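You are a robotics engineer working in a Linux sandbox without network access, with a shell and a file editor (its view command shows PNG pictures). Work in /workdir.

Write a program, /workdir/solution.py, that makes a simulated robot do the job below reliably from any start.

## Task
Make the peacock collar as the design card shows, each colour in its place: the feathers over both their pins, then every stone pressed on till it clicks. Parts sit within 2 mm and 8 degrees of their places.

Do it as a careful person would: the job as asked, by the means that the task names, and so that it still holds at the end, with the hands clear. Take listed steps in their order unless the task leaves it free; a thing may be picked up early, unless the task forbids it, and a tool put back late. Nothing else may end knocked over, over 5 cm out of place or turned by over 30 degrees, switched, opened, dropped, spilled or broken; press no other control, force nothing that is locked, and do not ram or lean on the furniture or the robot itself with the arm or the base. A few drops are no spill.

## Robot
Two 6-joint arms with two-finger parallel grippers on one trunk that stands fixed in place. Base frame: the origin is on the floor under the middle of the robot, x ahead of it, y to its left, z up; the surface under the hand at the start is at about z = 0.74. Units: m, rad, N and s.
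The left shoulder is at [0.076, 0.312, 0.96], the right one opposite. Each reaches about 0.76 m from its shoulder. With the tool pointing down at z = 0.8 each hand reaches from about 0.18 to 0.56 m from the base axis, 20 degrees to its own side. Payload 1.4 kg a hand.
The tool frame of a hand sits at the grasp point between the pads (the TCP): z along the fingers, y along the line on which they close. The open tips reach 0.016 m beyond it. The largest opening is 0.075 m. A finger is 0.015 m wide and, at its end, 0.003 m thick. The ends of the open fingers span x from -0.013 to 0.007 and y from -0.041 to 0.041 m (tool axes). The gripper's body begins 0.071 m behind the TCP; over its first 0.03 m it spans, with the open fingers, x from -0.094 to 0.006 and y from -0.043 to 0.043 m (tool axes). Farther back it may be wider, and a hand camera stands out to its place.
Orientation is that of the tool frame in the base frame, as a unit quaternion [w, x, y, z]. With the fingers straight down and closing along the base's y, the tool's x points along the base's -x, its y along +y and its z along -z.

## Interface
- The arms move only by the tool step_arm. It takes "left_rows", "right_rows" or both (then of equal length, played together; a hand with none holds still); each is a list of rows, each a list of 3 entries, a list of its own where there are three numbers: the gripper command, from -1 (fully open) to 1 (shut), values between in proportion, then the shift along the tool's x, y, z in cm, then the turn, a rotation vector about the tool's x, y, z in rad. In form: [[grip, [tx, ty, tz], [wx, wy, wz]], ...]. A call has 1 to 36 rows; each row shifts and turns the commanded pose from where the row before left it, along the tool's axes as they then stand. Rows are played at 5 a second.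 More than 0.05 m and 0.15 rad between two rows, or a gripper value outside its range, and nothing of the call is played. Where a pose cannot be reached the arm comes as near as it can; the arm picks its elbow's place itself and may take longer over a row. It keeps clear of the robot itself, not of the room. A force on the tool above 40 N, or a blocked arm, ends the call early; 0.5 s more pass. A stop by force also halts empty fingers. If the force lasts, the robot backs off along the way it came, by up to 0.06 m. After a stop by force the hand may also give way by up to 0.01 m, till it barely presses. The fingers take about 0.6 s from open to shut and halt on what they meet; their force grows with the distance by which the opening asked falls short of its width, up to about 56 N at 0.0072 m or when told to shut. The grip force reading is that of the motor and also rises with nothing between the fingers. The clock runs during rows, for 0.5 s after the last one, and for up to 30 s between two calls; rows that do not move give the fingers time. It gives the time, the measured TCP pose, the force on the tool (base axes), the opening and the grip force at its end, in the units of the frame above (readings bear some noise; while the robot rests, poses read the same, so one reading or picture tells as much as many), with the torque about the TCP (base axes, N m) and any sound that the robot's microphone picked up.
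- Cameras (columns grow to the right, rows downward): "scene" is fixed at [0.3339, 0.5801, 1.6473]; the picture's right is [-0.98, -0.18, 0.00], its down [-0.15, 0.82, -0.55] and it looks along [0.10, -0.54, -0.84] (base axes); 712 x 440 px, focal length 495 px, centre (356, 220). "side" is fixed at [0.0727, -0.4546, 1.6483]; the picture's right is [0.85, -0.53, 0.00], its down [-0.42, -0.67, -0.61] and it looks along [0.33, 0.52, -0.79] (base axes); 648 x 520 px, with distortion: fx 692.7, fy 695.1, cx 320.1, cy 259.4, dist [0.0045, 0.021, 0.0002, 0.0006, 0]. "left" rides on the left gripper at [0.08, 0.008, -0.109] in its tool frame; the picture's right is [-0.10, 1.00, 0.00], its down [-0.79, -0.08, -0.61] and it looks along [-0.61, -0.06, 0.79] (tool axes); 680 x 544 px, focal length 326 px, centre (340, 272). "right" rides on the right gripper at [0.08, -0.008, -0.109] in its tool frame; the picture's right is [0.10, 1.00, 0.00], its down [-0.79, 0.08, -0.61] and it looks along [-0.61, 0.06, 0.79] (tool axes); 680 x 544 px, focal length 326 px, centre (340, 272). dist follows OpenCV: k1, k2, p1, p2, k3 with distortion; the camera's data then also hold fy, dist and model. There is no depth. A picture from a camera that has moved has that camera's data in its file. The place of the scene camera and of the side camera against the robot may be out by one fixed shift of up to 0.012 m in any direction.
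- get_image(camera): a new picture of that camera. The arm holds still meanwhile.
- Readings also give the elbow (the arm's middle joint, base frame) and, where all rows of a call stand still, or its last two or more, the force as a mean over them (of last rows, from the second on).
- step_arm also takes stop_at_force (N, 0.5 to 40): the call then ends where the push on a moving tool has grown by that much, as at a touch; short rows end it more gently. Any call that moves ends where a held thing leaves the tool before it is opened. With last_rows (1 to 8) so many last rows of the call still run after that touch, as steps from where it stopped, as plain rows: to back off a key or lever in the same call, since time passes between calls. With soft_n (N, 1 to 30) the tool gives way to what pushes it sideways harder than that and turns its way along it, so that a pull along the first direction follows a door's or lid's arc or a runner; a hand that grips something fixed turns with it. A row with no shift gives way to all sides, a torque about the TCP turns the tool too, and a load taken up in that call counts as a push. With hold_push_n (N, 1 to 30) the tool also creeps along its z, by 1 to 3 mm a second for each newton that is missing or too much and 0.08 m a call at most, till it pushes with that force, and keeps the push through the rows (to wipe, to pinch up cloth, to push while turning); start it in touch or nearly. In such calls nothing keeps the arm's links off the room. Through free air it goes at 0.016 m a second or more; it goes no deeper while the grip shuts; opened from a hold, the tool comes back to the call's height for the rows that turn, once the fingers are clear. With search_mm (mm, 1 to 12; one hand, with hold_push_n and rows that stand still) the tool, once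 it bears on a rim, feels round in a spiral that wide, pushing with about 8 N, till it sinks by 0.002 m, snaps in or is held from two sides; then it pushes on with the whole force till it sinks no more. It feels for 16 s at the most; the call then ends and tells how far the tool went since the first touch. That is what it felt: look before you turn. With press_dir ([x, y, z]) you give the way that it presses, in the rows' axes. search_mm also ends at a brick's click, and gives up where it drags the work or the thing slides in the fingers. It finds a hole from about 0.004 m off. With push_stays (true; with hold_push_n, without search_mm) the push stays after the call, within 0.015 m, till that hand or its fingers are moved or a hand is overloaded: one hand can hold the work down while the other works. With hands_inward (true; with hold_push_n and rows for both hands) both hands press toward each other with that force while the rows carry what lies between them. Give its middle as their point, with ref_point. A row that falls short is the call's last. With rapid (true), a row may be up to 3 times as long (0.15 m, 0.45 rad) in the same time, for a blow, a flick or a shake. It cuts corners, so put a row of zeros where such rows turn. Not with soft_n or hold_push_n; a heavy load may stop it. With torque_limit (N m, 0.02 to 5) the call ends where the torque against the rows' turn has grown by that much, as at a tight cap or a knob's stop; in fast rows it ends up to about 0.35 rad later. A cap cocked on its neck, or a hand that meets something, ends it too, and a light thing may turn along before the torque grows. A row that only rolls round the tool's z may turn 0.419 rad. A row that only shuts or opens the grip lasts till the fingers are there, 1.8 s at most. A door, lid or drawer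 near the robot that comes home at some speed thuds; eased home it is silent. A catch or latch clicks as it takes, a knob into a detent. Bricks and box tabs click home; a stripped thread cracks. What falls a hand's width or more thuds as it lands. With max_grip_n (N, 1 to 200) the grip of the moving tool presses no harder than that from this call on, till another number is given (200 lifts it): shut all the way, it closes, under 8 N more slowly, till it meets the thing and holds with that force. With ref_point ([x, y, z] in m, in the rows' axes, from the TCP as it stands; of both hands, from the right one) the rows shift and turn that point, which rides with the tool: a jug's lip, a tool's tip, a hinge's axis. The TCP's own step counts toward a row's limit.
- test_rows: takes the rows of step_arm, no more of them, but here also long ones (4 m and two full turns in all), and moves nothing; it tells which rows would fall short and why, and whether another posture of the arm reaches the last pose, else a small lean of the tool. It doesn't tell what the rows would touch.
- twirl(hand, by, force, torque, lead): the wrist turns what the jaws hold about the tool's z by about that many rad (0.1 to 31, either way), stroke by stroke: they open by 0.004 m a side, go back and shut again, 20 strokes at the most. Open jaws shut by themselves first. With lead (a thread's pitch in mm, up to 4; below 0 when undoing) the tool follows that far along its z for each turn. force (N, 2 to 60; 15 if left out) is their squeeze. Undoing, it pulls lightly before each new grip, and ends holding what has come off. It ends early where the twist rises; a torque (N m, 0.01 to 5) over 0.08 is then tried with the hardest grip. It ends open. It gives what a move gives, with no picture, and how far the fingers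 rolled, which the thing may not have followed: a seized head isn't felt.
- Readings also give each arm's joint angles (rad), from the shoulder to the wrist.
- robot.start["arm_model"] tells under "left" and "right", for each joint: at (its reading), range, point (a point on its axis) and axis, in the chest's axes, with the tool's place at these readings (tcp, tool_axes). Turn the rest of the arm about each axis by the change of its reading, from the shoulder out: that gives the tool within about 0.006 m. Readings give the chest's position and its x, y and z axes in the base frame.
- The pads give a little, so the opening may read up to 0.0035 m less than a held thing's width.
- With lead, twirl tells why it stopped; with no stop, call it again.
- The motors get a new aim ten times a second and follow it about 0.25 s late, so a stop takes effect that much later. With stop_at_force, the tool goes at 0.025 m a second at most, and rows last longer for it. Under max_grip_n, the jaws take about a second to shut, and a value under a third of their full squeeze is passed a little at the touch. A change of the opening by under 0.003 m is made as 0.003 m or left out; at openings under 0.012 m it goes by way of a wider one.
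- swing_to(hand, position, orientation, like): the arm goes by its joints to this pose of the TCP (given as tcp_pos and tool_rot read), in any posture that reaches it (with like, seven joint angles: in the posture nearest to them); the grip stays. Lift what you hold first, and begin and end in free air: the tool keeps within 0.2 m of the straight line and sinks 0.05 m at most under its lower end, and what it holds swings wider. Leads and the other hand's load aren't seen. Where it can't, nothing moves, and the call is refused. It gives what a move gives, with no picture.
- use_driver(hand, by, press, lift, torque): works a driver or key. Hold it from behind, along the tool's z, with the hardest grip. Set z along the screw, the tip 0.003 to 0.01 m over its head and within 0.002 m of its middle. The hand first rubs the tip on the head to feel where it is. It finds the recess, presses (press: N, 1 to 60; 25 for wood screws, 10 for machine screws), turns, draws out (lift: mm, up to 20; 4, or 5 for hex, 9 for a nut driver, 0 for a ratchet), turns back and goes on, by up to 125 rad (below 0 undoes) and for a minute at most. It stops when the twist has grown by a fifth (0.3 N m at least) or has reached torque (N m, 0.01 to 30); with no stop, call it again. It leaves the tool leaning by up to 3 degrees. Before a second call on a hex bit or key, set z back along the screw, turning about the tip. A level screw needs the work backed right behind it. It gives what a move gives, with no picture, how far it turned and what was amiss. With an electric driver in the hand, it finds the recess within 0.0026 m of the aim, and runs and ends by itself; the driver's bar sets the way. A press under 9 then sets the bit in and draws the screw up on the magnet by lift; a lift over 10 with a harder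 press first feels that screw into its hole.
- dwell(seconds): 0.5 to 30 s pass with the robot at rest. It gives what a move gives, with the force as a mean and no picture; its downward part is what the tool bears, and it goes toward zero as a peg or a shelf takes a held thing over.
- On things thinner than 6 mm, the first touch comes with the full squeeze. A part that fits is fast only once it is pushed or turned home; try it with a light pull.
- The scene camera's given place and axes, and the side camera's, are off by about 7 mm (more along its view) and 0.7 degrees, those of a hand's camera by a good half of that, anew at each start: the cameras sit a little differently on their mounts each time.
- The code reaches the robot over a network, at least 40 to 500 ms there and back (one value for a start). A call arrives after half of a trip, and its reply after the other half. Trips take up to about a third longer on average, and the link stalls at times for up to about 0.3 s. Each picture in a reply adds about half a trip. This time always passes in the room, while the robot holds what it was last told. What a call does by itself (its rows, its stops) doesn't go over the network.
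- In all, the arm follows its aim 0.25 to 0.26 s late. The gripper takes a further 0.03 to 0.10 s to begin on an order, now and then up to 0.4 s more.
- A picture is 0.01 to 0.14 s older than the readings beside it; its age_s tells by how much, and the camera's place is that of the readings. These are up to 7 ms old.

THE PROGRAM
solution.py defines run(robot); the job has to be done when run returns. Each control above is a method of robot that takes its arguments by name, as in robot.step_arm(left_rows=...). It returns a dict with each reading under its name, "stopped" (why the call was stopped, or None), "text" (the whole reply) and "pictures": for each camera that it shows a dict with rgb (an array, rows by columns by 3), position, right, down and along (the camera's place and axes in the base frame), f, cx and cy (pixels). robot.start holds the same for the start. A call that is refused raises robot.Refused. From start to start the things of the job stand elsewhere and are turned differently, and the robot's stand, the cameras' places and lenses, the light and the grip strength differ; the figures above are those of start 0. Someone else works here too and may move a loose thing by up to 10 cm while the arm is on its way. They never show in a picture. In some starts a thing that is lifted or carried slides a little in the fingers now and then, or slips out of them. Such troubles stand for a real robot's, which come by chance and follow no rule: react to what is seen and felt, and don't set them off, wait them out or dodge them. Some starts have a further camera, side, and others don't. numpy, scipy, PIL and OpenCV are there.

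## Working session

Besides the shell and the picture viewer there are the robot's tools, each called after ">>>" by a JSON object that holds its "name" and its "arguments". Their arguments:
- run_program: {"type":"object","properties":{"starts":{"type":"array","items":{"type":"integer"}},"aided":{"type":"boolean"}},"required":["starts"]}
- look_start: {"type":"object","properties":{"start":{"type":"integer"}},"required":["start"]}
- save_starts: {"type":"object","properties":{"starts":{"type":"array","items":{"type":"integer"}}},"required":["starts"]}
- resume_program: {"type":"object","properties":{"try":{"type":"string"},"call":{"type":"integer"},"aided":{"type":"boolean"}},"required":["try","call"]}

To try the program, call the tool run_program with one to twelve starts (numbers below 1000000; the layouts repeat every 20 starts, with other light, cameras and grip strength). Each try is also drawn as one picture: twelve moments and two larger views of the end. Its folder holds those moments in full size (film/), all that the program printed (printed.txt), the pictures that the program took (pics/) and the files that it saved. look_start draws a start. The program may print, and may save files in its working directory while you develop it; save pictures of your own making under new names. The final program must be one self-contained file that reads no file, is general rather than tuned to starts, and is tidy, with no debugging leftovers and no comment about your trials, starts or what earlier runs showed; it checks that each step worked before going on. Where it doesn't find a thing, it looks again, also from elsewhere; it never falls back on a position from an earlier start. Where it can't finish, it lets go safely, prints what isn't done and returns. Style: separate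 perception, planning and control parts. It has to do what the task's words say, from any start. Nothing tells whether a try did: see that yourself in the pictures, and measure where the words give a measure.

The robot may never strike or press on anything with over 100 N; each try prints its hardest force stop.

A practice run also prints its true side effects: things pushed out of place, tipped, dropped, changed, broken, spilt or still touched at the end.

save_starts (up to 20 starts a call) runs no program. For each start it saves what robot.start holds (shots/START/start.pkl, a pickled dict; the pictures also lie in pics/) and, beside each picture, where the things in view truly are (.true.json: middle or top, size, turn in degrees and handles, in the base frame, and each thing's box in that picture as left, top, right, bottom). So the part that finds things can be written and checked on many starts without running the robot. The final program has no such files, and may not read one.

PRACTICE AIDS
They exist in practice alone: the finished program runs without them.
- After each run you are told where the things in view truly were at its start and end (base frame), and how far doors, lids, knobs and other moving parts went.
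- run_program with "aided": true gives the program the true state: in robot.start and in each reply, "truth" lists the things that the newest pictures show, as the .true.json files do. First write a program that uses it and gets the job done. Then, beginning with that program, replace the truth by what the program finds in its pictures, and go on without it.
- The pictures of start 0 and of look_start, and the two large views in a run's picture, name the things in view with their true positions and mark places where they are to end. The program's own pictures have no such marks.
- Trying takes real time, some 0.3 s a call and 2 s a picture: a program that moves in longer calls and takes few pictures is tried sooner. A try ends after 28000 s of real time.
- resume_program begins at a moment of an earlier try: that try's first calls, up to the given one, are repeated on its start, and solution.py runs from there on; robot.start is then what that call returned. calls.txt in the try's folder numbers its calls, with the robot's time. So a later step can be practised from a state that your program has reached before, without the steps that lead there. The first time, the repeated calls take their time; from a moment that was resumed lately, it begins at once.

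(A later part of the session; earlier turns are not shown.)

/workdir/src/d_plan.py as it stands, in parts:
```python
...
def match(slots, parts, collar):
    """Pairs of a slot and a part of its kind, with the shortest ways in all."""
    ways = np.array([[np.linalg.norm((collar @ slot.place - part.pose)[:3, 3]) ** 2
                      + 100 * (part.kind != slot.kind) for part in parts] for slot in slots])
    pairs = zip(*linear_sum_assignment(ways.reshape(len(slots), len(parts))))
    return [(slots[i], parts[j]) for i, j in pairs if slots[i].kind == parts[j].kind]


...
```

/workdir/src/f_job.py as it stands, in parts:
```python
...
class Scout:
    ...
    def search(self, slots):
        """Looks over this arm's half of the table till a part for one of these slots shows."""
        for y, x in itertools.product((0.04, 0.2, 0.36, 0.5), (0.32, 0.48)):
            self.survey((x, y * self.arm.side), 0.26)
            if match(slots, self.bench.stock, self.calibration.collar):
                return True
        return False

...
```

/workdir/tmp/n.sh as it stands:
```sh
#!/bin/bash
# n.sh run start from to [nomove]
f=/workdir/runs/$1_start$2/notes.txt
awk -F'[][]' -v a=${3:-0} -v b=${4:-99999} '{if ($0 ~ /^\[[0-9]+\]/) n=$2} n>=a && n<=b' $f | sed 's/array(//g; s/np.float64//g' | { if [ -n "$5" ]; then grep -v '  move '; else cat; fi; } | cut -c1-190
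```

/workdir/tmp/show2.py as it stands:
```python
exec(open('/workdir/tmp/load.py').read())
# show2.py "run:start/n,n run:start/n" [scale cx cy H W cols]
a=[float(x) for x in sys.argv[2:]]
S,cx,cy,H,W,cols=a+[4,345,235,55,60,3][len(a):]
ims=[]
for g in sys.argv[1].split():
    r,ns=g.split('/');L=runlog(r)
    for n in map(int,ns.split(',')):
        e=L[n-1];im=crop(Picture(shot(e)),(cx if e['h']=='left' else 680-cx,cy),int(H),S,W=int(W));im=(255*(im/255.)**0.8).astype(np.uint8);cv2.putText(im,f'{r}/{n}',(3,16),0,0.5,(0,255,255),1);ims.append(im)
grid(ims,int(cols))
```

View /workdir/tmp/a.png

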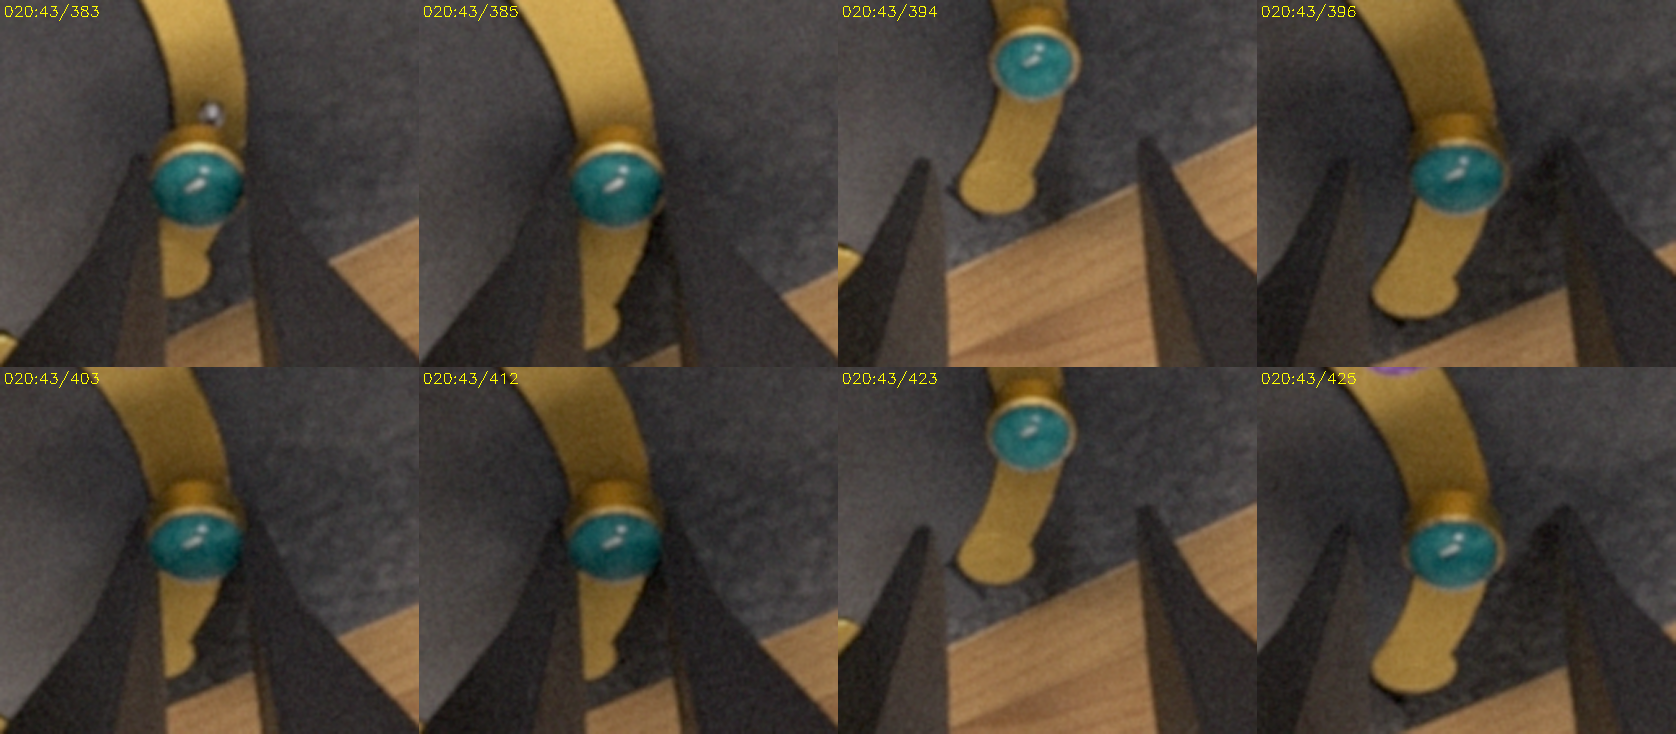

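```bash
cd /workdir && cat > tmp/t43.py <<'E'
import re,glob,sys,numpy as np
np.set_printoptions(suppress=True,precision=1,linewidth=200)
rows=[]
for run in sys.argv[1:]:
  for f in sorted(glob.glob(f'/workdir/runs/{run}_start*/notes.txt')):
    cur=None;snap=False
    for l in open(f):
        m=re.match(r'\[(\d+)\] == (\w+) (\w+) stone on (.*) try (\d)',l)
        if m: head=dict(run=f.split('/')[-2],hand=m[2],slot=m[4],tr=m[5]);cur=None
        if ' width ' in l and 'stone' : 
            w=l
        if 'before grip' in l: bg=l
        if 'PART-SLOT' in l: ps=[float(x) for x in re.search(r'SLOT \[(.*?)\]',l)[1].split()];cur=None;n=l.split()[0]
        if 'HEARD snap' in l: snap=True
        m=re.search(r'press (\d+) \[(.*?)\] \[(.*?)\] \[(.*?)\]',l)
        if m:
            if cur is None: cur=dict(head,n=n,ps=ps,pitch=float(re.search(r'pitch ([\d.]+)',w)[1]),ih=[float(x) for x in re.search(r'\[([^\]]*)\] pitch',w)[1].split()],lv=[],snap=None);rows.append(cur)
            cur['lv'].append((int(m[1]),float(m[2].split(',')[2]),float(m[4].split()[2])))
            if snap: cur['snap']=int(m[1])
            snap=False
for r in rows:
    if 'band' in r['slot'] and (r['tr']=='1') or r['snap'] is None and r['tr']=='1':
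        print(r['run'],r['n'],r['hand'][0],r['slot'][-10:],'p',r['pitch'],'ih',np.array(r['ih'])[[0,2]],'ps',np.array(r['ps'][:3]),'snap',r['snap'],' '.join(f'{z:.1f}' for _,_,z in r['lv']))
ray=[r for r in rows if 'ray' in r['slot']]
print('ray sink12',np.percentile([r['lv'][0][2] for r in ray],[5,50,95]),'18',np.percentile([r['lv'][1][2] for r in ray if len(r['lv'])>1],[5,50,95]),'ps z',np.percentile([r['ps'][2] for r in ray],[1,5,50,95]),'ih z',np.percentile([r['ih'][2] for r in ray],[1,5,50,95,99]),len(ray),sum(r['snap'] is None for r in ray))
E
python3 tmp/t43.py 018 020
```

```text
018_start26 [228] r right stud p 0.1 ih [ 0.2 -0.5] ps [1.2 0.  0.7] snap 18 -1.1 -3.6
018_start27 [231] r right stud p 0.2 ih [ 0.3 -0.3] ps [ 0.7 -0.1  1.2] snap 18 -2.8 -5.2
018_start27 [314] l ray 5 p 0.1 ih [0.3 0.5] ps [ 1.6  0.1 -0.9] snap None 0.0 -0.3 -0.3 -0.3 -3.9
018_start27 [348] l  left stud p 0.1 ih [-0.5 -0.9] ps [ 1.2 -0.5  0.4] snap 18 -0.5 -1.1
018_start28 [243] r  left stud p 0.1 ih [ 0.3 -0.3] ps [0.6 0.3 0.5] snap 18 -1.7 -4.1
018_start29 [229] r right stud p 0.1 ih [ 0.8 -0.6] ps [0.6 0.3 0.6] snap 18 -2.2 -4.7
018_start29 [336] l  left stud p 0.35 ih [0.8 0.4] ps [ 1.2 -0.1  0.4] snap 18 -1.8 -4.8
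018_start30 [166] r ray 6 p 0.1 ih [0.2 0.7] ps [-2.  -0.3  3.1] snap None -0.1 -0.8 -1.3 -4.7 -8.9
018_start30 [256] r right stud p 0.1 ih [ 0.3 -0.7] ps [ 1.4  0.2 -0.3] snap 18 -0.7 -2.0
018_start30 [361] l  left stud p 0.1 ih [ 1.3 -0.8] ps [2.5 0.5 2.6] snap 18 -3.7 -5.6
018_start31 [242] r right stud p 0.15 ih [-0.   0.1] ps [1.  0.5 0.1] snap 18 -2.3 -4.5
018_start31 [343] l  left stud p 0.3 ih [ 1.7 -0.1] ps [1.7 1.3 2.5] snap 12 -3.4
018_start33 [241] r right stud p 0.1 ih [ 0.5 -0.5] ps [0.8 0.3 0.5] snap 18 -2.1 -3.3
018_start33 [342] l  left stud p 0.35 ih [ 1.7 -0.3] ps [ 1.1 -1.5  2.8] snap 12 -4.7
018_start34 [242] r right stud p 0.15 ih [ 0.1 -0.5] ps [0.9 0.3 1. ] snap 18 -2.2 -4.3
018_start34 [341] l  left stud p 0.2 ih [0.2 0.9] ps [1.3 0.2 0.8] snap 12 -4.0
018_start35 [238] r right stud p 0.35 ih [ 2.2 -0.2] ps [0.1 0.3 1.2] snap 18 -3.0 -4.3
018_start36 [232] r right stud p 0.1 ih [ 0.5 -0. ] ps [ 1.2 -0.   1.1] snap 18 -3.0 -5.0
018_start36 [337] l  left stud p 0.1 ih [ 1.  -0.3] ps [ 1.3 -0.5  0.2] snap 12 -2.2
018_start37 [236] r right stud p 0.1 ih [-0.4 -0.1] ps [1.  0.3 0.5] snap 18 -1.1 -3.1
018_start37 [336] l  left stud p 0.35 ih [2.2 0.5] ps [ 1.1 -0.   1.4] snap 18 -2.4 -3.9
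020_start38 [242] r right stud p 0.1 ih [0.7 0. ] ps [ 1.2 -0.   1.2] snap 18 -2.4 -3.7
020_start38 [352] l  left stud p 0.1 ih [-0.7  0.1] ps [ 0.  -0.   1.5] snap 18 -2.2 -4.0
020_start39 [294] r right stud p 0.35 ih [0.8 0.8] ps [0.6 0.2 0.8] snap 12 -4.1
020_start39 [409] l  left stud p 0.35 ih [-1.  -0.8] ps [ 1.6 -0.6  0. ] snap 18 -2.3 -5.0
020_start40 [253] r right stud p 0.45 ih [ 0.2 -0.9] ps [ 2.6 -0.3  2.9] snap 18 -6.0 -8.8
020_start40 [358] l  left stud p 0.25 ih [-0.7 -0.5] ps [ 0.4 -0.5  0.9] snap 18 -2.7 -5.3
020_start41 [257] r right stud p 0.35 ih [ 1.9 -0.1] ps [-0.1  0.2  1.2] snap 18 -0.8 -3.8
020_start41 [360] l  left stud p 0.4 ih [ 0.3 -0.7] ps [0.6 0.  0.8] snap 18 -1.9 -4.4
020_start42 [410] l  left stud p 0.35 ih [0.9 0.2] ps [1.  0.1 0.1] snap 18 -2.5 -5.3
020_start43 [269] r right stud p 0.15 ih [ 1.4 -0.2] ps [0.5 0.6 2.1] snap 18 -2.1 -3.3
020_start43 [385] l  left stud p 0.1 ih [0.5 0.1] ps [ 1.2 -0.3  0.8] snap None -3.8 -4.1 -5.3
020_start44 [238] r right stud p 0.1 ih [ 0.1 -0.6] ps [-0.5  0.2  2.1] snap 18 -1.1 -1.8
020_start44 [349] l  left stud p 0.15 ih [1.5 0.2] ps [0.1 0.3 0.9] snap 18 -2.1 -4.4
020_start45 [244] r right stud p 0.1 ih [ 0.5 -0.2] ps [ 0.1 -0.1  0.5] snap 18 -0.8 -3.2
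020_start45 [352] l  left stud p 0.2 ih [0.5 0.6] ps [ 0.6 -0.6  1. ] snap 18 -1.4 -3.7
020_start46 [240] r right stud p 0.1 ih [ 1.3 -0.8] ps [-0.4  0.1  1.4] snap 18 -1.1 -3.7
020_start46 [345] l  left stud p 0.1 ih [-0.2  0.2] ps [ 0.  -0.3  1.1] snap 18 -1.8 -3.5
020_start48 [242] r right stud p 0.1 ih [-0.4 -0.6] ps [0.3 0.4 0.1] snap 18 -1.1 -3.0
020_start48 [353] l  left stud p 0.3 ih [0.2 0.8] ps [ 1.2 -0.5  1. ] snap 18 -3.0 -5.4
020_start52 [259] r right stud p 0.45 ih [-1.  -0.7] ps [ 1.4 -0.1 -0. ] snap 18 -1.9 -4.1
020_start52 [374] l  left stud p 0.55 ih [1.7 0.6] ps [1.8 0.5 2.7] snap 24 -6.8 -9.4 -14.8
020_start55 [246] r right stud p 0.35 ih [ 0.4 -1. ] ps [0.6 0.1 0.9] snap 18 -2.3 -3.6
020_start55 [366] l  left stud p 0.45 ih [1.1 0.4] ps [-0.2  0.3  2.9] snap None -2.0 -2.9 -7.1
020_start55 [374] l  left stud p 0.45 ih [1.1 0.4] ps [ 0.   0.9 -0.6] snap None -1.5 -3.3 -4.2 -10.9
ray sink12 [-2.7 -1.1 -0.2] 18 [-4.2 -2.6 -1.3] ps z [-0.8  0.   1.   1.9] ih z [-1.4 -1.   0.1  0.9  1. ] 210 2
```

```bash
cd /workdir && python3 tmp/show2.py "020:55/357,362,364,366,372,374,384 020:52/374" 3 340 240 60 70 4; sed -n '/\[378\]/,$p' runs/020_start55/notes.txt | grep -v "move " | cut -c1-130 | head -40
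```

```text
[378]   press 30 [-1.4, -0.4, 27.2] [ 2. 14. 10. 14.  5. -4.] [ -8.    4.1 -10.9]
[382]    -> False
[382] == left teal stone on the band's left stud try 2 from [548.   40.9 759.2]
[385]    -> False
[387]   collar 0.92 121 [ 0.9 -2.3  3.4 -0.7  0.  -0.5]
[389]   collar 0.96 303 [-1.4  1.6 -0.8  0.   0.4 -0.2]
[391]   collar 0.98 144 [ 1.1  0.  -0.5 -0.2  0.3 -0.1]
[393]   collar 0.97 182 [-1.1  0.8  0.2  0.1  0.1 -0.2]
[395]   collar 0.86 65 [ 0.   2.5 -2.5  0.7  0.1 -0. ]
[397]   no collar
[399]   no collar
[401]   no collar
[404]   collar 0.94 146 [0.9 2.1 2.4 0.3 0.2 0.3]
[406]   collar 0.98 305 [ 0.2 -1.1  0.1 -0.   0.3  0.1]
[408]   collar 0.96 136 [-0.3 -0.4 -0.1  0.   0.3  0.2]
[410]   collar 0.98 218 [-0.6 -0.5 -1.4 -0.1  0.2  0.2]
[412]   collar 0.94 85 [-0.4 -2.3 -1.4 -0.5  0.   0.1]
[414]   no collar
[416]   no collar
[418]   no collar
```

View /workdir/tmp/a.png

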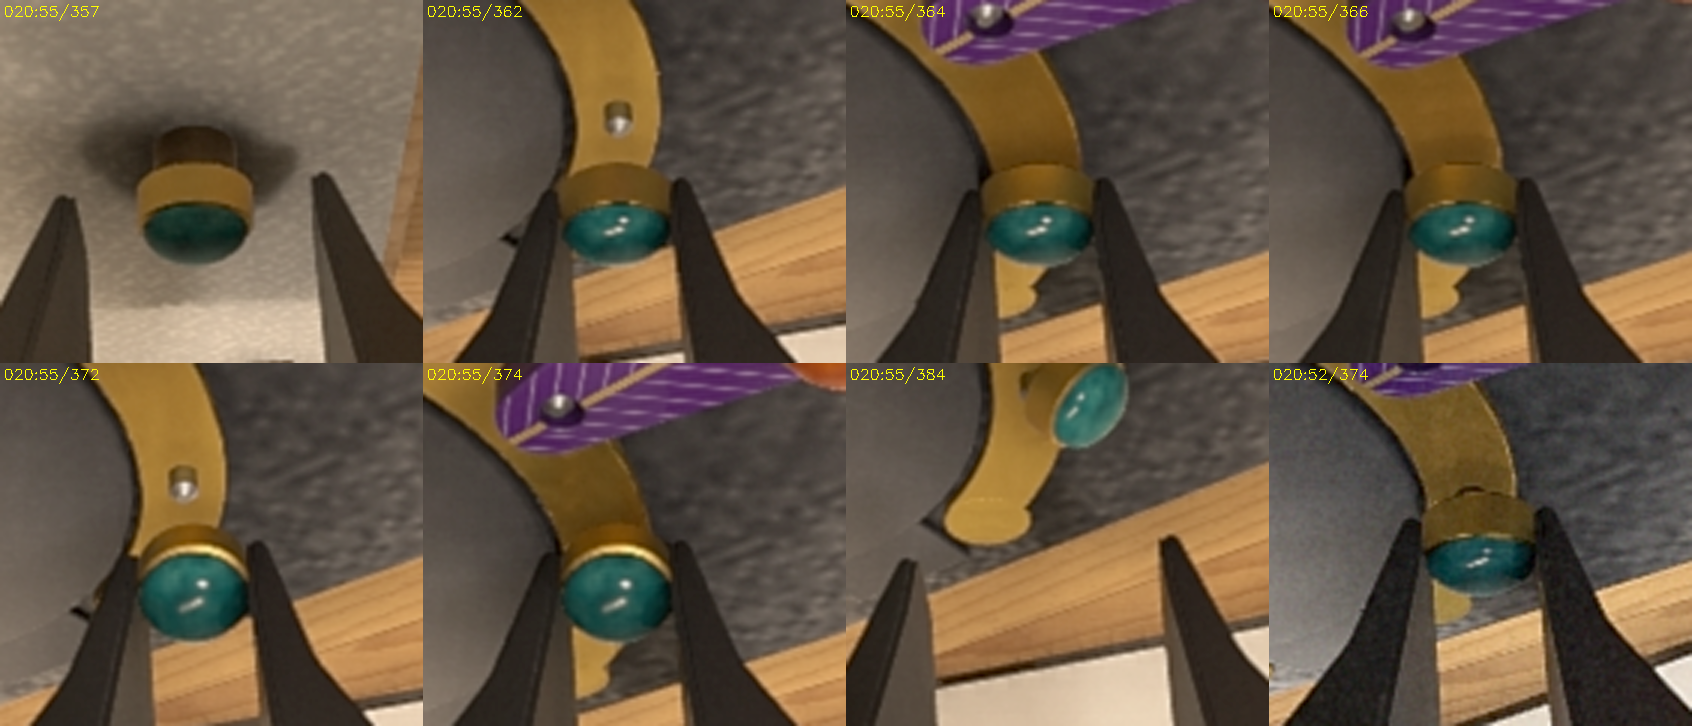

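```bash
cd /workdir && cat > tmp/t44.py <<'E'
import re,glob,sys,numpy as np
np.set_printoptions(suppress=True,precision=1,linewidth=200)
def arr(s): return np.array([float(x) for x in s.replace(',',' ').split()])
rows=[]
for run in sys.argv[1:]:
  for f in sorted(glob.glob(f'/workdir/runs/{run}_start*/notes.txt')):
    head=None
    for l in open(f):
        if '] == ' in l:
            m=re.match(r'\[(\d+)\] == (\w+) (\w+) stone on (.*) try (\d)',l);head=m and dict(run=f.split('/')[-2],hand=m[2],col=m[3],slot=m[4],tr=int(m[5]));drift=np.zeros(3);k=0;nb=0
        if not head: continue
        if 'before grip' in l: drift=drift+arr(re.findall(r'\[([^\]]*)\]',l)[2])[:3];nb+=1
        if ' width ' in l: pitch=float(re.search(r'pitch ([\d.]+)',l)[1]);ih=arr(re.search(r'\[([^\]]*)\] pitch',l)[1])
        if '  held' in l: m=re.search(r'array\(\[(.*?)\]',l);held=arr(m[1]) if m else None
        if '  move' in l: dx=arr(re.search(r'dx \[(.*?)\]',l)[1])
        if 'PART-SLOT' in l:
            k+=1;rows.append(dict(head,n=l.split()[0],k=k,ps=arr(re.search(r'SLOT \[(.*?)\]',l)[1]),lead=arr(re.search(r'lead \[(.*?)\]',l)[1]),pitch=pitch,ih=ih,drift=drift,nb=nb,held=held,snap=None,pressed=False))
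        if '  press' in l: rows[-1]['pressed']=True
        if 'HEARD snap' in l: rows[-1]['snap']=True
R=[r for r in rows if r['tr']==1]
D=[r for r in R if r['snap'] and r['ps'][2]<2]
for lo,hi in ((0,0.12),(0.12,0.3),(0.3,1)):
    A=np.array([np.r_[r['ps'][:3],r['drift'][[0,2]],r['held'][0]] for r in D if lo<r['pitch']<=hi]);print('pitch',lo,hi,len(A),'mean',A.mean(0),'sd',A.std(0));print(np.corrcoef(A.T)[[0,2]].round(2)*10)
for c in ('teal','blue','orange','green'):
    A=np.array([np.r_[r['ps'][:3],r['drift'][[0,2]],r['held'][0]] for r in D if r['col']==c]);print(c,len(A),'mean',A.mean(0),'sd',A.std(0))
for r in R:
    if not (r['snap'] and r['ps'][2]<2): print(r['run'],r['n'],r['col'],r['k'],'p',r['pitch'],'ps',r['ps'][:3],'drift',r['drift'][[0,2]],r['nb'],'snap' if r['snap'] else 'FAIL' if r['pressed'] else '')
E
python3 tmp/t44.py 020
```

```text
pitch 0 0.12 96 mean [ 0.1  0.1  0.9  0.1 -0.1  0.5] sd [0.4 0.4 0.4 0.6 0.5 0.5]
[[10.   0.4 -6.6  1.  -0.1  1.5]
 [-6.6 -0.  10.  -0.5 -1.5 -2.2]]
pitch 0.12 0.3 15 mean [ 0.8 -0.   0.6  0.3 -0.2  0.9] sd [0.4 0.4 0.3 0.8 0.3 0.8]
[[10.  -1.6 -3.1 -2.1  1.2  2.7]
 [-3.1 -0.5 10.  -1.7 -1.5  1. ]]
pitch 0.3 1 8 mean [ 0.9 -0.   0.6  1.  -0.6  0.8] sd [0.5 0.2 0.4 0.6 0.5 0.6]
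[[10.  -7.3 -8.3 -0.5  1.6  5.9]
 [-8.3  6.6 10.   0.5 -3.5 -2.6]]
teal 17 mean [ 0.5 -0.1  0.8  0.5 -0.5  0.5] sd [0.6 0.3 0.5 0.8 0.5 0.5]
blue 47 mean [ 0.2  0.1  1.   0.1 -0.1  0.5] sd [0.5 0.3 0.4 0.5 0.4 0.6]
orange 44 mean [ 0.3  0.1  0.9 -0.  -0.1  0.6] sd [0.5 0.4 0.4 0.7 0.4 0.6]
green 11 mean [ 0.3 -0.   0.7  0.3 -0.2  0.5] sd [0.5 0.3 0.5 0.6 0.7 0.6]
020_start38 [296] orange 1 p 0.1 ps [-0.9  0.3  2.2] drift [ 0.3 -1.6] 1 snap
020_start38 [313] blue 1 p 0.1 ps [3.  0.6 4.3] drift [0.7 0.3] 1 
020_start39 [246] blue 1 p 0.1 ps [2.8 0.6 4.5] drift [ 0.  -0.5] 1 
020_start39 [248] blue 2 p 0.1 ps [-3.   0.2  4.6] drift [ 0.  -0.5] 1 
020_start39 [328] blue 1 p 0.1 ps [1.7 0.9 3.5] drift [-0.1  0.2] 1 
020_start39 [348] orange 1 p 0.1 ps [-2.6  0.7  3.5] drift [ 1.5 -0.1] 1 
020_start40 [215] blue 1 p 0.1 ps [0.2 2.2 3.4] drift [ 0.5 -0.8] 1 
020_start40 [253] teal 1 p 0.45 ps [ 2.6 -0.3  2.9] drift [ 0.5 -1.1] 1 snap
020_start41 [204] orange 1 p 0.1 ps [ 1.1 -0.8  4.4] drift [-0.2  0.7] 2 
020_start41 [240] orange 1 p 0.15 ps [-0.5  0.   2.1] drift [-1.   0.1] 1 snap
020_start43 [267] teal 1 p 0.15 ps [ 1.6 -0.5  4. ] drift [-0.1 -0.2] 1 
020_start43 [269] teal 2 p 0.15 ps [0.5 0.6 2.1] drift [-0.1 -0.2] 1 snap
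020_start43 [385] teal 1 p 0.1 ps [ 1.2 -0.3  0.8] drift [ 1.1 -1.6] 4 FAIL
020_start44 [221] orange 1 p 0.1 ps [-0.9  0.1  2.6] drift [-0.3 -0.2] 1 snap
020_start44 [238] teal 1 p 0.1 ps [-0.5  0.2  2.1] drift [-0.3 -0.7] 1 snap
020_start44 [258] orange 1 p 0.1 ps [1.9 0.5 3.2] drift [-0.3  0.1] 2 
020_start45 [331] green 1 p 0.1 ps [1.2 1.  3.5] drift [ 1.  -0.5] 1 
020_start46 [238] teal 1 p 0.1 ps [1.2 0.2 3.5] drift [ 0.7 -0.9] 1 
020_start46 [309] blue 1 p 0.1 ps [1.6 0.4 3.5] drift [-0.5  0.3] 1 
020_start52 [204] orange 1 p 0.1 ps [ 2.3 -1.1  4.8] drift [-0.3  0.4] 1 
020_start52 [332] blue 1 p 0.25 ps [-1.9  0.8  3.6] drift [-0.1  0.1] 2 
020_start52 [350] green 1 p 0.3 ps [1.8 1.7 2.4] drift [ 0.4 -0.6] 1 snap
020_start52 [374] teal 1 p 0.55 ps [1.8 0.5 2.7] drift [ 2.7 -0.3] 5 snap
020_start55 [210] blue 1 p 0.1 ps [1.2 0.2 3.7] drift [-0.2 -0.4] 1 
020_start55 [229] orange 1 p 0.15 ps [-0.3 -0.1  2. ] drift [-0.6  0. ] 1 snap
020_start55 [316] blue 1 p 0.1 ps [-3.5  0.2  5.1] drift [0.  0.3] 1 
020_start55 [318] blue 2 p 0.1 ps [ 1.8 -0.5  4.5] drift [0.  0.3] 1 
020_start55 [364] teal 1 p 0.45 ps [ 4.  -0.1  0.6] drift [ 4.2 -1.7] 6 
020_start55 [366] teal 2 p 0.45 ps [-0.2  0.3  2.9] drift [ 4.2 -1.7] 6 FAIL
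020_start55 [374] teal 3 p 0.45 ps [ 0.   0.9 -0.6] drift [ 4.2 -1.7] 6 FAIL
```

```bash
cd /workdir && F='s/np.float64//; s/array//g'; echo 41; tmp/n.sh 020 41 158 182 | sed "$F" | cut -c1-140 | grep -v "feather [01]"; echo 52; tmp/n.sh 020 52 98 120 | sed "$F" | cut -c1-140; echo 39; grep -c PART-SLOT runs/020_start*/notes.txt | tr '\n' ' ';  grep -c "before grip" runs/020_start*/notes.txt | cut -c15- | tr '\n' ' '
```

```text
41
[158]   move right dq [-2.4  0.4 -7.1  7.9 -1.9 -4.2] dx [ 0.4 -0.9  1.5] lag [ 5.  16.6  5.1 -7.1  9.1  8. ] F 1.1
[159]   before grip 1.0 92 [ 0.  -1.7  1.2] [ 0.4  0.6  0.3 -0.3 -0.2  0. ]
[161]   width 0.026 50.7 [ 0.7  0.  -0.8  0.   0.   0. ] pitch 0.1 elbow 1.11
[163]   move right dq [ 0.2  1.3 -0.4 -1.5 -1.2  0.8] dx [ 0.1  0.4 -0.5] lag [ 5.3 16.5  6.  -8.1  9.3  8.5] F 0.2
[164]   held (1.0, 92, [-0.2,  0.1, -0.3, -0.2, -0.1,  1.3])) (1.0, 92, [-0.1,  0.1, -0.4, -0.2, -0.2,  1.3]))
[164]   collar 0.93 124 [-0.1 -0.9  0.6  0.   0.1 -0.6]
[165]   move right dq [ 1.3 -5.2  3.3 -0.4  3.9  1.6] dx [-0.  -0.1  1.7] lag [ 5.3 16.4  6.  -7.9  9.5  8.4] F 0.6
[166]   held (0.99, 91, [ 0. , -0. ,  0. ,  0. , -0.2, -0. ])) (0.99, 91, [ 0. , -0. ,  0. ,  0. , -0.2, -0. ]))
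[166]   collar 0.94 99 [ 0.4 -0.3  0.3  0.  -0.1 -0.3]
[166]   PART-SLOT [ 0.2 -0.2 -0.1 -0.1 -0.1  0.3] lead [0. 0.]
[169]    -> True
[169] == inspect
[170]   move right dq [ 1.4  2.9 -8.4  7.5 -1.4  1.2] dx [-0.4  0.9  0.8] lag [ 5.3 16.4  6.  -7.9  9.5  8.4] F 0.7
[171]   collar 1.0 443 [-0.6  0.8  0.2  0.3  0.3 -0.1]
[171]   sits? purple feather on ray 1 ((0.96), 88, [-0.1,  0.4, -0.1,  0.2, -0. ,  0.1]))
[171]   sits? green feather on ray 2 ((0.97), 89, [-0.3, -0.3,  0.2,  0.1,  0.1, -0.1]))
[171]   sits? teal feather on ray 3 ((0.98), 90, [ 0. ,  0.2, -0.2,  0.1, -0. ,  0.2]))
[171]   sits? green feather on ray 4 ((0.97), 89, [ 0.1, -0.1, -0. , -0. , -0.2,  0.1]))
[171]   sits? large blue feather on ray 5 ((0.98), 90, [ 0.6, -0.2, -0.9, -0.4, -0.4,  0.4]))
[171]   sits? green feather on ray 6 ((0.98), 90, [ 0.3,  0. ,  0.3, -0.4,  0.1, -0.3]))
[171]   sits? teal feather on ray 7 ((0.98), 90, [-0.1,  0.2,  0.2, -0.3, -0.3,  0.3]))
[171]   sits? green feather on ray 8 ((0.98), 90, [ 0. ,  0.8,  0.7, -0.1,  0. ,  0.3]))
[171]   sits? purple feather on ray 9 ((0.97), 89, [-0.2,  0.4,  0.3, -0.4,  0.3, -1.1]))
[171] == right blue stone on ray 6 try 1 from [ 417.4 -206.9  753.7]
[172]   move right dq [ 3.   3.5  2.5 -0.1  2.9  2.3] dx [-1.6  0.3 -1.7] lag [ 5.1 16.   7.  -8.8  9.6  8.3] F 0.8
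[173]     teal stone 1.0 59 [ 433.5 -255.4  753.2   -0.    -0.5   -0. ]
[173]     blue stone 0.98 58 [ 434.7 -299.8  754.7   -0.2   -0.2   -0. ]
[173]     blue stone 0.95 56 [ 377.7 -257.6  755.9   -0.    -0.6   -0. ]
[174]    -> False
[174] == right blue stone on ray 6 try 2 from [ 378.4 -257.9  753.9]
[175]   move right dq [-1.7  7.  -2.8  2.  -3.1 -0.8] dx [-0.4 -0.1 -1.5] lag [ 4.8 15.6  6.7 -8.8  9.3  8. ] F 1.4
[176]     teal stone 1.0 59 [ 435.2 -255.2  753.    -0.1   -0.3   -0. ]
[176]     blue stone 1.0 59 [ 378.8 -258.   754.4   -0.    -0.5   -0. ]
[176]     blue stone 0.97 57 [ 437.3 -300.3  753.3   -0.1   -0.6   -0. ]
[176]     orange stone 0.95 56 [ 382.8 -352.1  755.5   -0.3   -0.5   -0. ]
[176]     orange stone 0.95 56 [ 437.2 -349.5  755.4   -0.3   -0.1   -0. ]
[177]   move right dq [ 1.2  2.9 -3.   3.8  4.6  3.2] dx [-0.1 -0.3 -0.4] lag [ 5.  14.7  7.1 -9.1  9.7  8.1] F 0.5
[178]   before grip 1.0 59 [ 0.2 -0.6 -0.2] [-0.1  0.4 -0.1  0.1 -0.9  0. ]
[180]   width 0.0151 50.7 [-0.2  0.  -0.3  0.   0.   0. ] pitch 0.25 elbow 2.187
[182]   move right dq [ 1.6 -2.3  7.7 -7.4  0.9 -4.1] dx [-0.8 -0.1 -0.8] lag [ 4.8 14.3  7.5 -9.6  9.1  7.7] F 0.9
52
[98]   move right dq [-1.  -3.1  6.1 -3.4 -3.3 -2.9] dx [-0.8 -0.  -0.1] lag [  4.9  14.8   8.2 -10.5   8.3   5.4] F 1.0
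[99]   before grip 1.0 92 [-0.9  0.1  0.1] [ 0.2 -0.1 -0.1 -0.1 -0.5  0. ]
[101]   width 0.0327 56.8 [2.  0.  0.6 0.  0.  0. ] pitch 0.1 elbow 1.534
[103]   move right dq [-0.9 -0.8  5.  -6.9 -5.1 -3. ] dx [-0.1  0.3 -0.8] lag [  5.   15.2   7.4 -10.1   8.7   5.7] F 1.0
[104]   held (1.0, 92, [-0. ,  0.1,  0. ,  0.1, -0.7, -0.3])) (1.0, 92, [ 0. ,  0.1, -0. ,  0.1, -0.7, -0.3]))
[104]   collar 0.98 221 [-4.2 -2.8  1.7  0.9  0.1  0.3]
[105]   move right dq [  1.9 -14.7 -16.   30.4   4.   -2.4] dx [ 0.5  0.4 10.1] lag [ 5.1 15.3  6.8 -9.2  9.3  6.1] F 3.0
[106]   held (1.0, 92, [-0.1,  0. ,  0.1, -0.1, -0. , -0.1])) (1.0, 92, [-0.1,  0. ,  0.2, -0.1, -0. , -0.1]))
[106]   collar 0.98 193 [-0.  -0.7 -0.6  0.1  0.1 -0.1]
[106]   PART-SLOT [ 0.5  1.   9.2 -0.4 -0.3  0.2] lead [0. 0.]
[107]   move right dq [-0.1 -3.4  1.9 -0.4  2.2 -0.3] dx [ 0.3 -0.3  1. ] lag [ 5.1 15.3  6.8 -9.2  9.3  6.1] F 2.8
[108]   held (1.0, 92, [-0.1, -0. ,  0.1, -0.3, -0.3,  0.1])) (1.0, 92, [-0.1, -0. ,  0.2, -0.3, -0.3,  0.1]))
[108]   collar 0.95 167 [-0.7 -0.4  0.2  0.1  0.2  0. ]
[108]   PART-SLOT [ 0.6 -0.4 -0.8 -0.4 -0.6  0. ] lead [-0.2 -0.5]
[111]    -> True
[111] == right green feather on ray 6 try 1 from [ 613.7 -346.7  753.3]
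[112]   move right dq [-0.1 -2.  -1.6  0.6 -1.1 -0.7] dx [0.7 0.  1.5] lag [ 5.1 15.3  6.8 -9.2  9.3  6.1] F 1.4
[113]     green feather 1.0 92 [ 603.9 -408.8  755.2   -0.7    0.     1. ]
[113]     green feather 1.0 92 [ 603.2 -357.9  754.3   -0.6   -0.1    1. ]
[113]     teal feather 1.0 92 [ 601.9 -252.5  752.2   -0.1   -0.     0.8]
[113]     purple feather 1.0 92 [ 602.4 -303.9  753.4   -0.3    0.     1. ]
[114]    -> False
[114] == right green feather on ray 6 try 2 from [ 603.2 -357.9  754.3]
[115]   move right dq [-0.6 -0.  -1.7 -0.1 -3.6 -0.8] dx [0.6 0.2 0.5] lag [ 5.1 15.5  7.  -9.3  9.5  6.2] F 0.9
[116]     green feather 1.0 92 [ 602.6 -408.6  755.2   -0.5    0.1    0.6]
[116]     green feather 1.0 92 [ 602.1 -357.7  754.7   -0.4    0.1    0.6]
[116]     teal feather 1.0 92 [ 601.7 -252.3  753.2   -0.4   -0.1    0.3]
[116]     purple feather 1.0 92 [ 601.8 -303.6  754.    -0.3    0.     0.5]
[117]   move right dq [-0.8 -3.6  7.  -0.5  0.6  2.3] dx [-1.5 -0.3 -0.2] lag [ 5.2 15.5  7.2 -9.2  9.9  6.3] F 1.0
[118]   before grip 1.0 92 [-0.5 -0.2  1. ] [-1.1 -0.2 -1.1 -0.2  0.2 -0. ]
[120]   width 0.0256 56.7 [ 0.7  0.  -0.3  0.   0.   0. ] pitch 0.4 elbow 1.079
39
runs/020_start38/notes.txt:21 runs/020_start39/notes.txt:37 runs/020_start40/notes.txt:26 runs/020_start41/notes.txt:27 runs/020_start42/notes.txt:27 runs/020_start43/notes.txt:34 runs/020_start44/notes.txt:22 runs/020_start45/notes.txt:23 runs/020_start46/notes.txt:23 runs/020_start48/notes.txt:20 runs/020_start52/notes.txt:27 runs/020_start55/notes.txt:27 38/notes.txt:25 39/notes.txt:36 40/notes.txt:24 41/notes.txt:22 42/notes.txt:34 43/notes.txt:42 44/notes.txt:23 45/notes.txt:24 46/notes.txt:20 48/notes.txt:27 52/notes.txt:28 55/notes.txt:28 
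```

```bash
cd /workdir && F='s/np.float64//; s/array//g'; tmp/n.sh 020 52 1 32 | sed "$F" | cut -c1-140 | grep -v "feather [01]\|stone [01]\|move"; echo 42; tmp/n.sh 020 42 250 300 | sed "$F" | cut -c1-150 | grep -v "feather [01]\|stone [01]\|move"; python3 tmp/show2.py "020:52/5,9,13 020:42/262,268,272" 0.8 340 272 272 340 3
```

```text
[3] found collar right 0.9834123222748815 415 [549.6 -39.3 758.6   0.    0.    5.9] [103.4  99.1  97.5]
[5]   no collar
[7] found collar right 0.976303317535545 412 [549.3 -40.  758.6   0.    0.    5.9] [103.2 100.2  96.6]
[9]   no collar
[11] found collar right 0.9714964370546318 409 [549.1 -39.6 758.6   0.    0.    6. ] [103.7  98.8  97.5]
[13]   no collar
[15] found collar right 0.976303317535545 412 [548.6 -39.9 758.6   0.    0.    5.9] [103.   99.5  97.4]
[17] card sizes [103.9 100.  100.3  98.9 150.7  99.2  98.7  99.8 102.2]
[17] card ['purple feather', 'green feather', 'teal feather', 'green feather', 'large blue feather', 'green feather', 'teal feather', 'green
[19]   no collar
[21]   no collar
[24] found collar left 0.9869451697127938 378 [544.8 -53.7 758.2   0.    0.    1.6] [101.5 100.8  97.7]
[26]   collar 0.98 408 [-1.4 -3.5  1.  -0.4  0.  -0. ]
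[28]   collar 0.98 410 [ 0.6 -1.   0.1 -0.1 -0.2 -0.2]
[30]   collar 0.97 406 [-0.1 -0.1  0.3 -0.1  0.   0.2]
[32]   collar 0.99 216 [-2.1  2.6 -3.5  0.3  0.2 -0.1]
42
[251]    -> True
[251] == right teal stone on the band's right stud try 1 from [ 425.8 -282.1  756.2]
[255]   before grip 0.97 57 [-1.1 -0.6  0.9] [ 1.   0.9 -0.9  0.2 -0.4  0. ]
[257]   width 0.0152 51.1 [ 1.5  0.  -1.2  0.   0.   0. ] pitch 0.25 elbow 1.979
[260]   held (0.74, 29, [-0.2,  0.1,  0.1, -0. , -1.9, -0. ])) (0.9, 35, [ 0.3,  0.1,  0.1, -0. , -4.4, -0. ]))
[260]   collar 0.95 214 [ 2.3  1.7  0.5 -0.1 -0.1  0. ]
[262]   held (0.9, 35, [ 0.1,  0.2,  0.1, -0. , -1.4, -0. ])) (0.92, 36, [ 0.3,  0.2,  0.1, -0.1, -2.5, -0. ]))
[262]   no collar
[264]   held (0.79, 31, [ 0.1,  0. ,  0.1,  0. , -2.6, -0. ])) (0.95, 37, [ 0.6,  0.1,  0.1, -0. , -6.5, -0. ]))
[264]   collar 0.94 214 [ 1.   0.1  0.1 -0.3  0.   0. ]
[266]   held (0.79, 31, [ 0.1,  0.1,  0.1,  0. , -2.3, -0. ])) (0.95, 37, [ 0.7,  0.2,  0.1, -0.1, -6.9,  0. ]))
[266]   no collar
[268]   held (0.77, 30, [-0.2,  0.2,  0. , -0. , -2.1, -0. ])) (0.92, 36, [ 0.5,  0.1,  0.1, -0.1, -6.1,  0. ]))
[268]   no collar
[268]   no collar
[270] found collar right 0.9946236559139785 370 [479.8 -18.6 760.    0.    0.    0.1] [ 94.5 102.3 103.2]
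[272]   held (0.77, 30, [-0. ,  0.1,  0.1, -0. , -2.4,  0. ])) (0.9, 35, [ 0.5,  0.1,  0.2, -0.1, -6.4, -0. ]))
[272]   no collar
[272]   no collar
[274] found collar right 0.9946380697050938 371 [480.1 -18.6 760.    0.    0.    0.1] [ 93.9 101.9 104.3]
[274] INTERRUPTED the collar is not clear to see
[281]   collar 0.99 353 [-0.7  1.4 -0.3  0.   0.1  0. ]
[281]    -> False
[281] == right teal stone on the band's right stud try 2 from [ 427.6 -279.1  755.2]
[285]   before grip 1.0 59 [-2.   0.2 -0. ] [ 2.1  0.4 -0.5  0.5 -0.5  0. ]
[287]   before grip 0.95 56 [-0.6  0.3  1.2] [ 0.5  0.  -0.5 -0.  -0.3 -0. ]
[289]   before grip 0.97 57 [ 0.2 -0.3 -0.9] [ 0.3  0.1 -0.6 -0.  -0.4  0. ]
[291]   before grip 0.97 57 [-0.  -0.1 -0.4] [ 0.1  0.1 -0.2 -0.2 -0.3  0. ]
[293]   width 0.0152 50.4 [-0.6  0.  -0.6  0.   0.   0. ] pitch 0.25 elbow 2.0
[296]   held (0.82, 32, [ 1.9, -0. ,  0.2,  0. , -1.1,  0. ])) (0.81, 30, [ 2.3, -0. ,  0.2,  0. , -3.1,  0. ]))
[296]   collar 0.95 209 [ 2.5  2.2  0.4 -0.1 -0.1  0.1]
[298]   held (0.82, 31, [ 2. ,  0.1,  0.2,  0. , -1.1, -0. ])) (0.84, 32, [ 2.2,  0.1,  0.1,  0. , -2.2, -0. ]))
[298]   collar 0.93 186 [ 0.6  0.8  0.3 -0.1  0.1 -0. ]
[298]   PART-SLOT [ 1.7  0.3 -0.3  0.1 -0.6  0.1] lead [0. 0.]
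[299]   press 12 [0.5, 0.2, 11.5] [ 0.  7.  3. -2.  2.  0.] [-1.3 -1.  -4.1]
[300]   HEARD snap
[300]   press 18 [0.7, -0.6, 16.1] [ 0. 12.  3. -4.  2. -2.] [-1.7 -1.3 -6.6]
```

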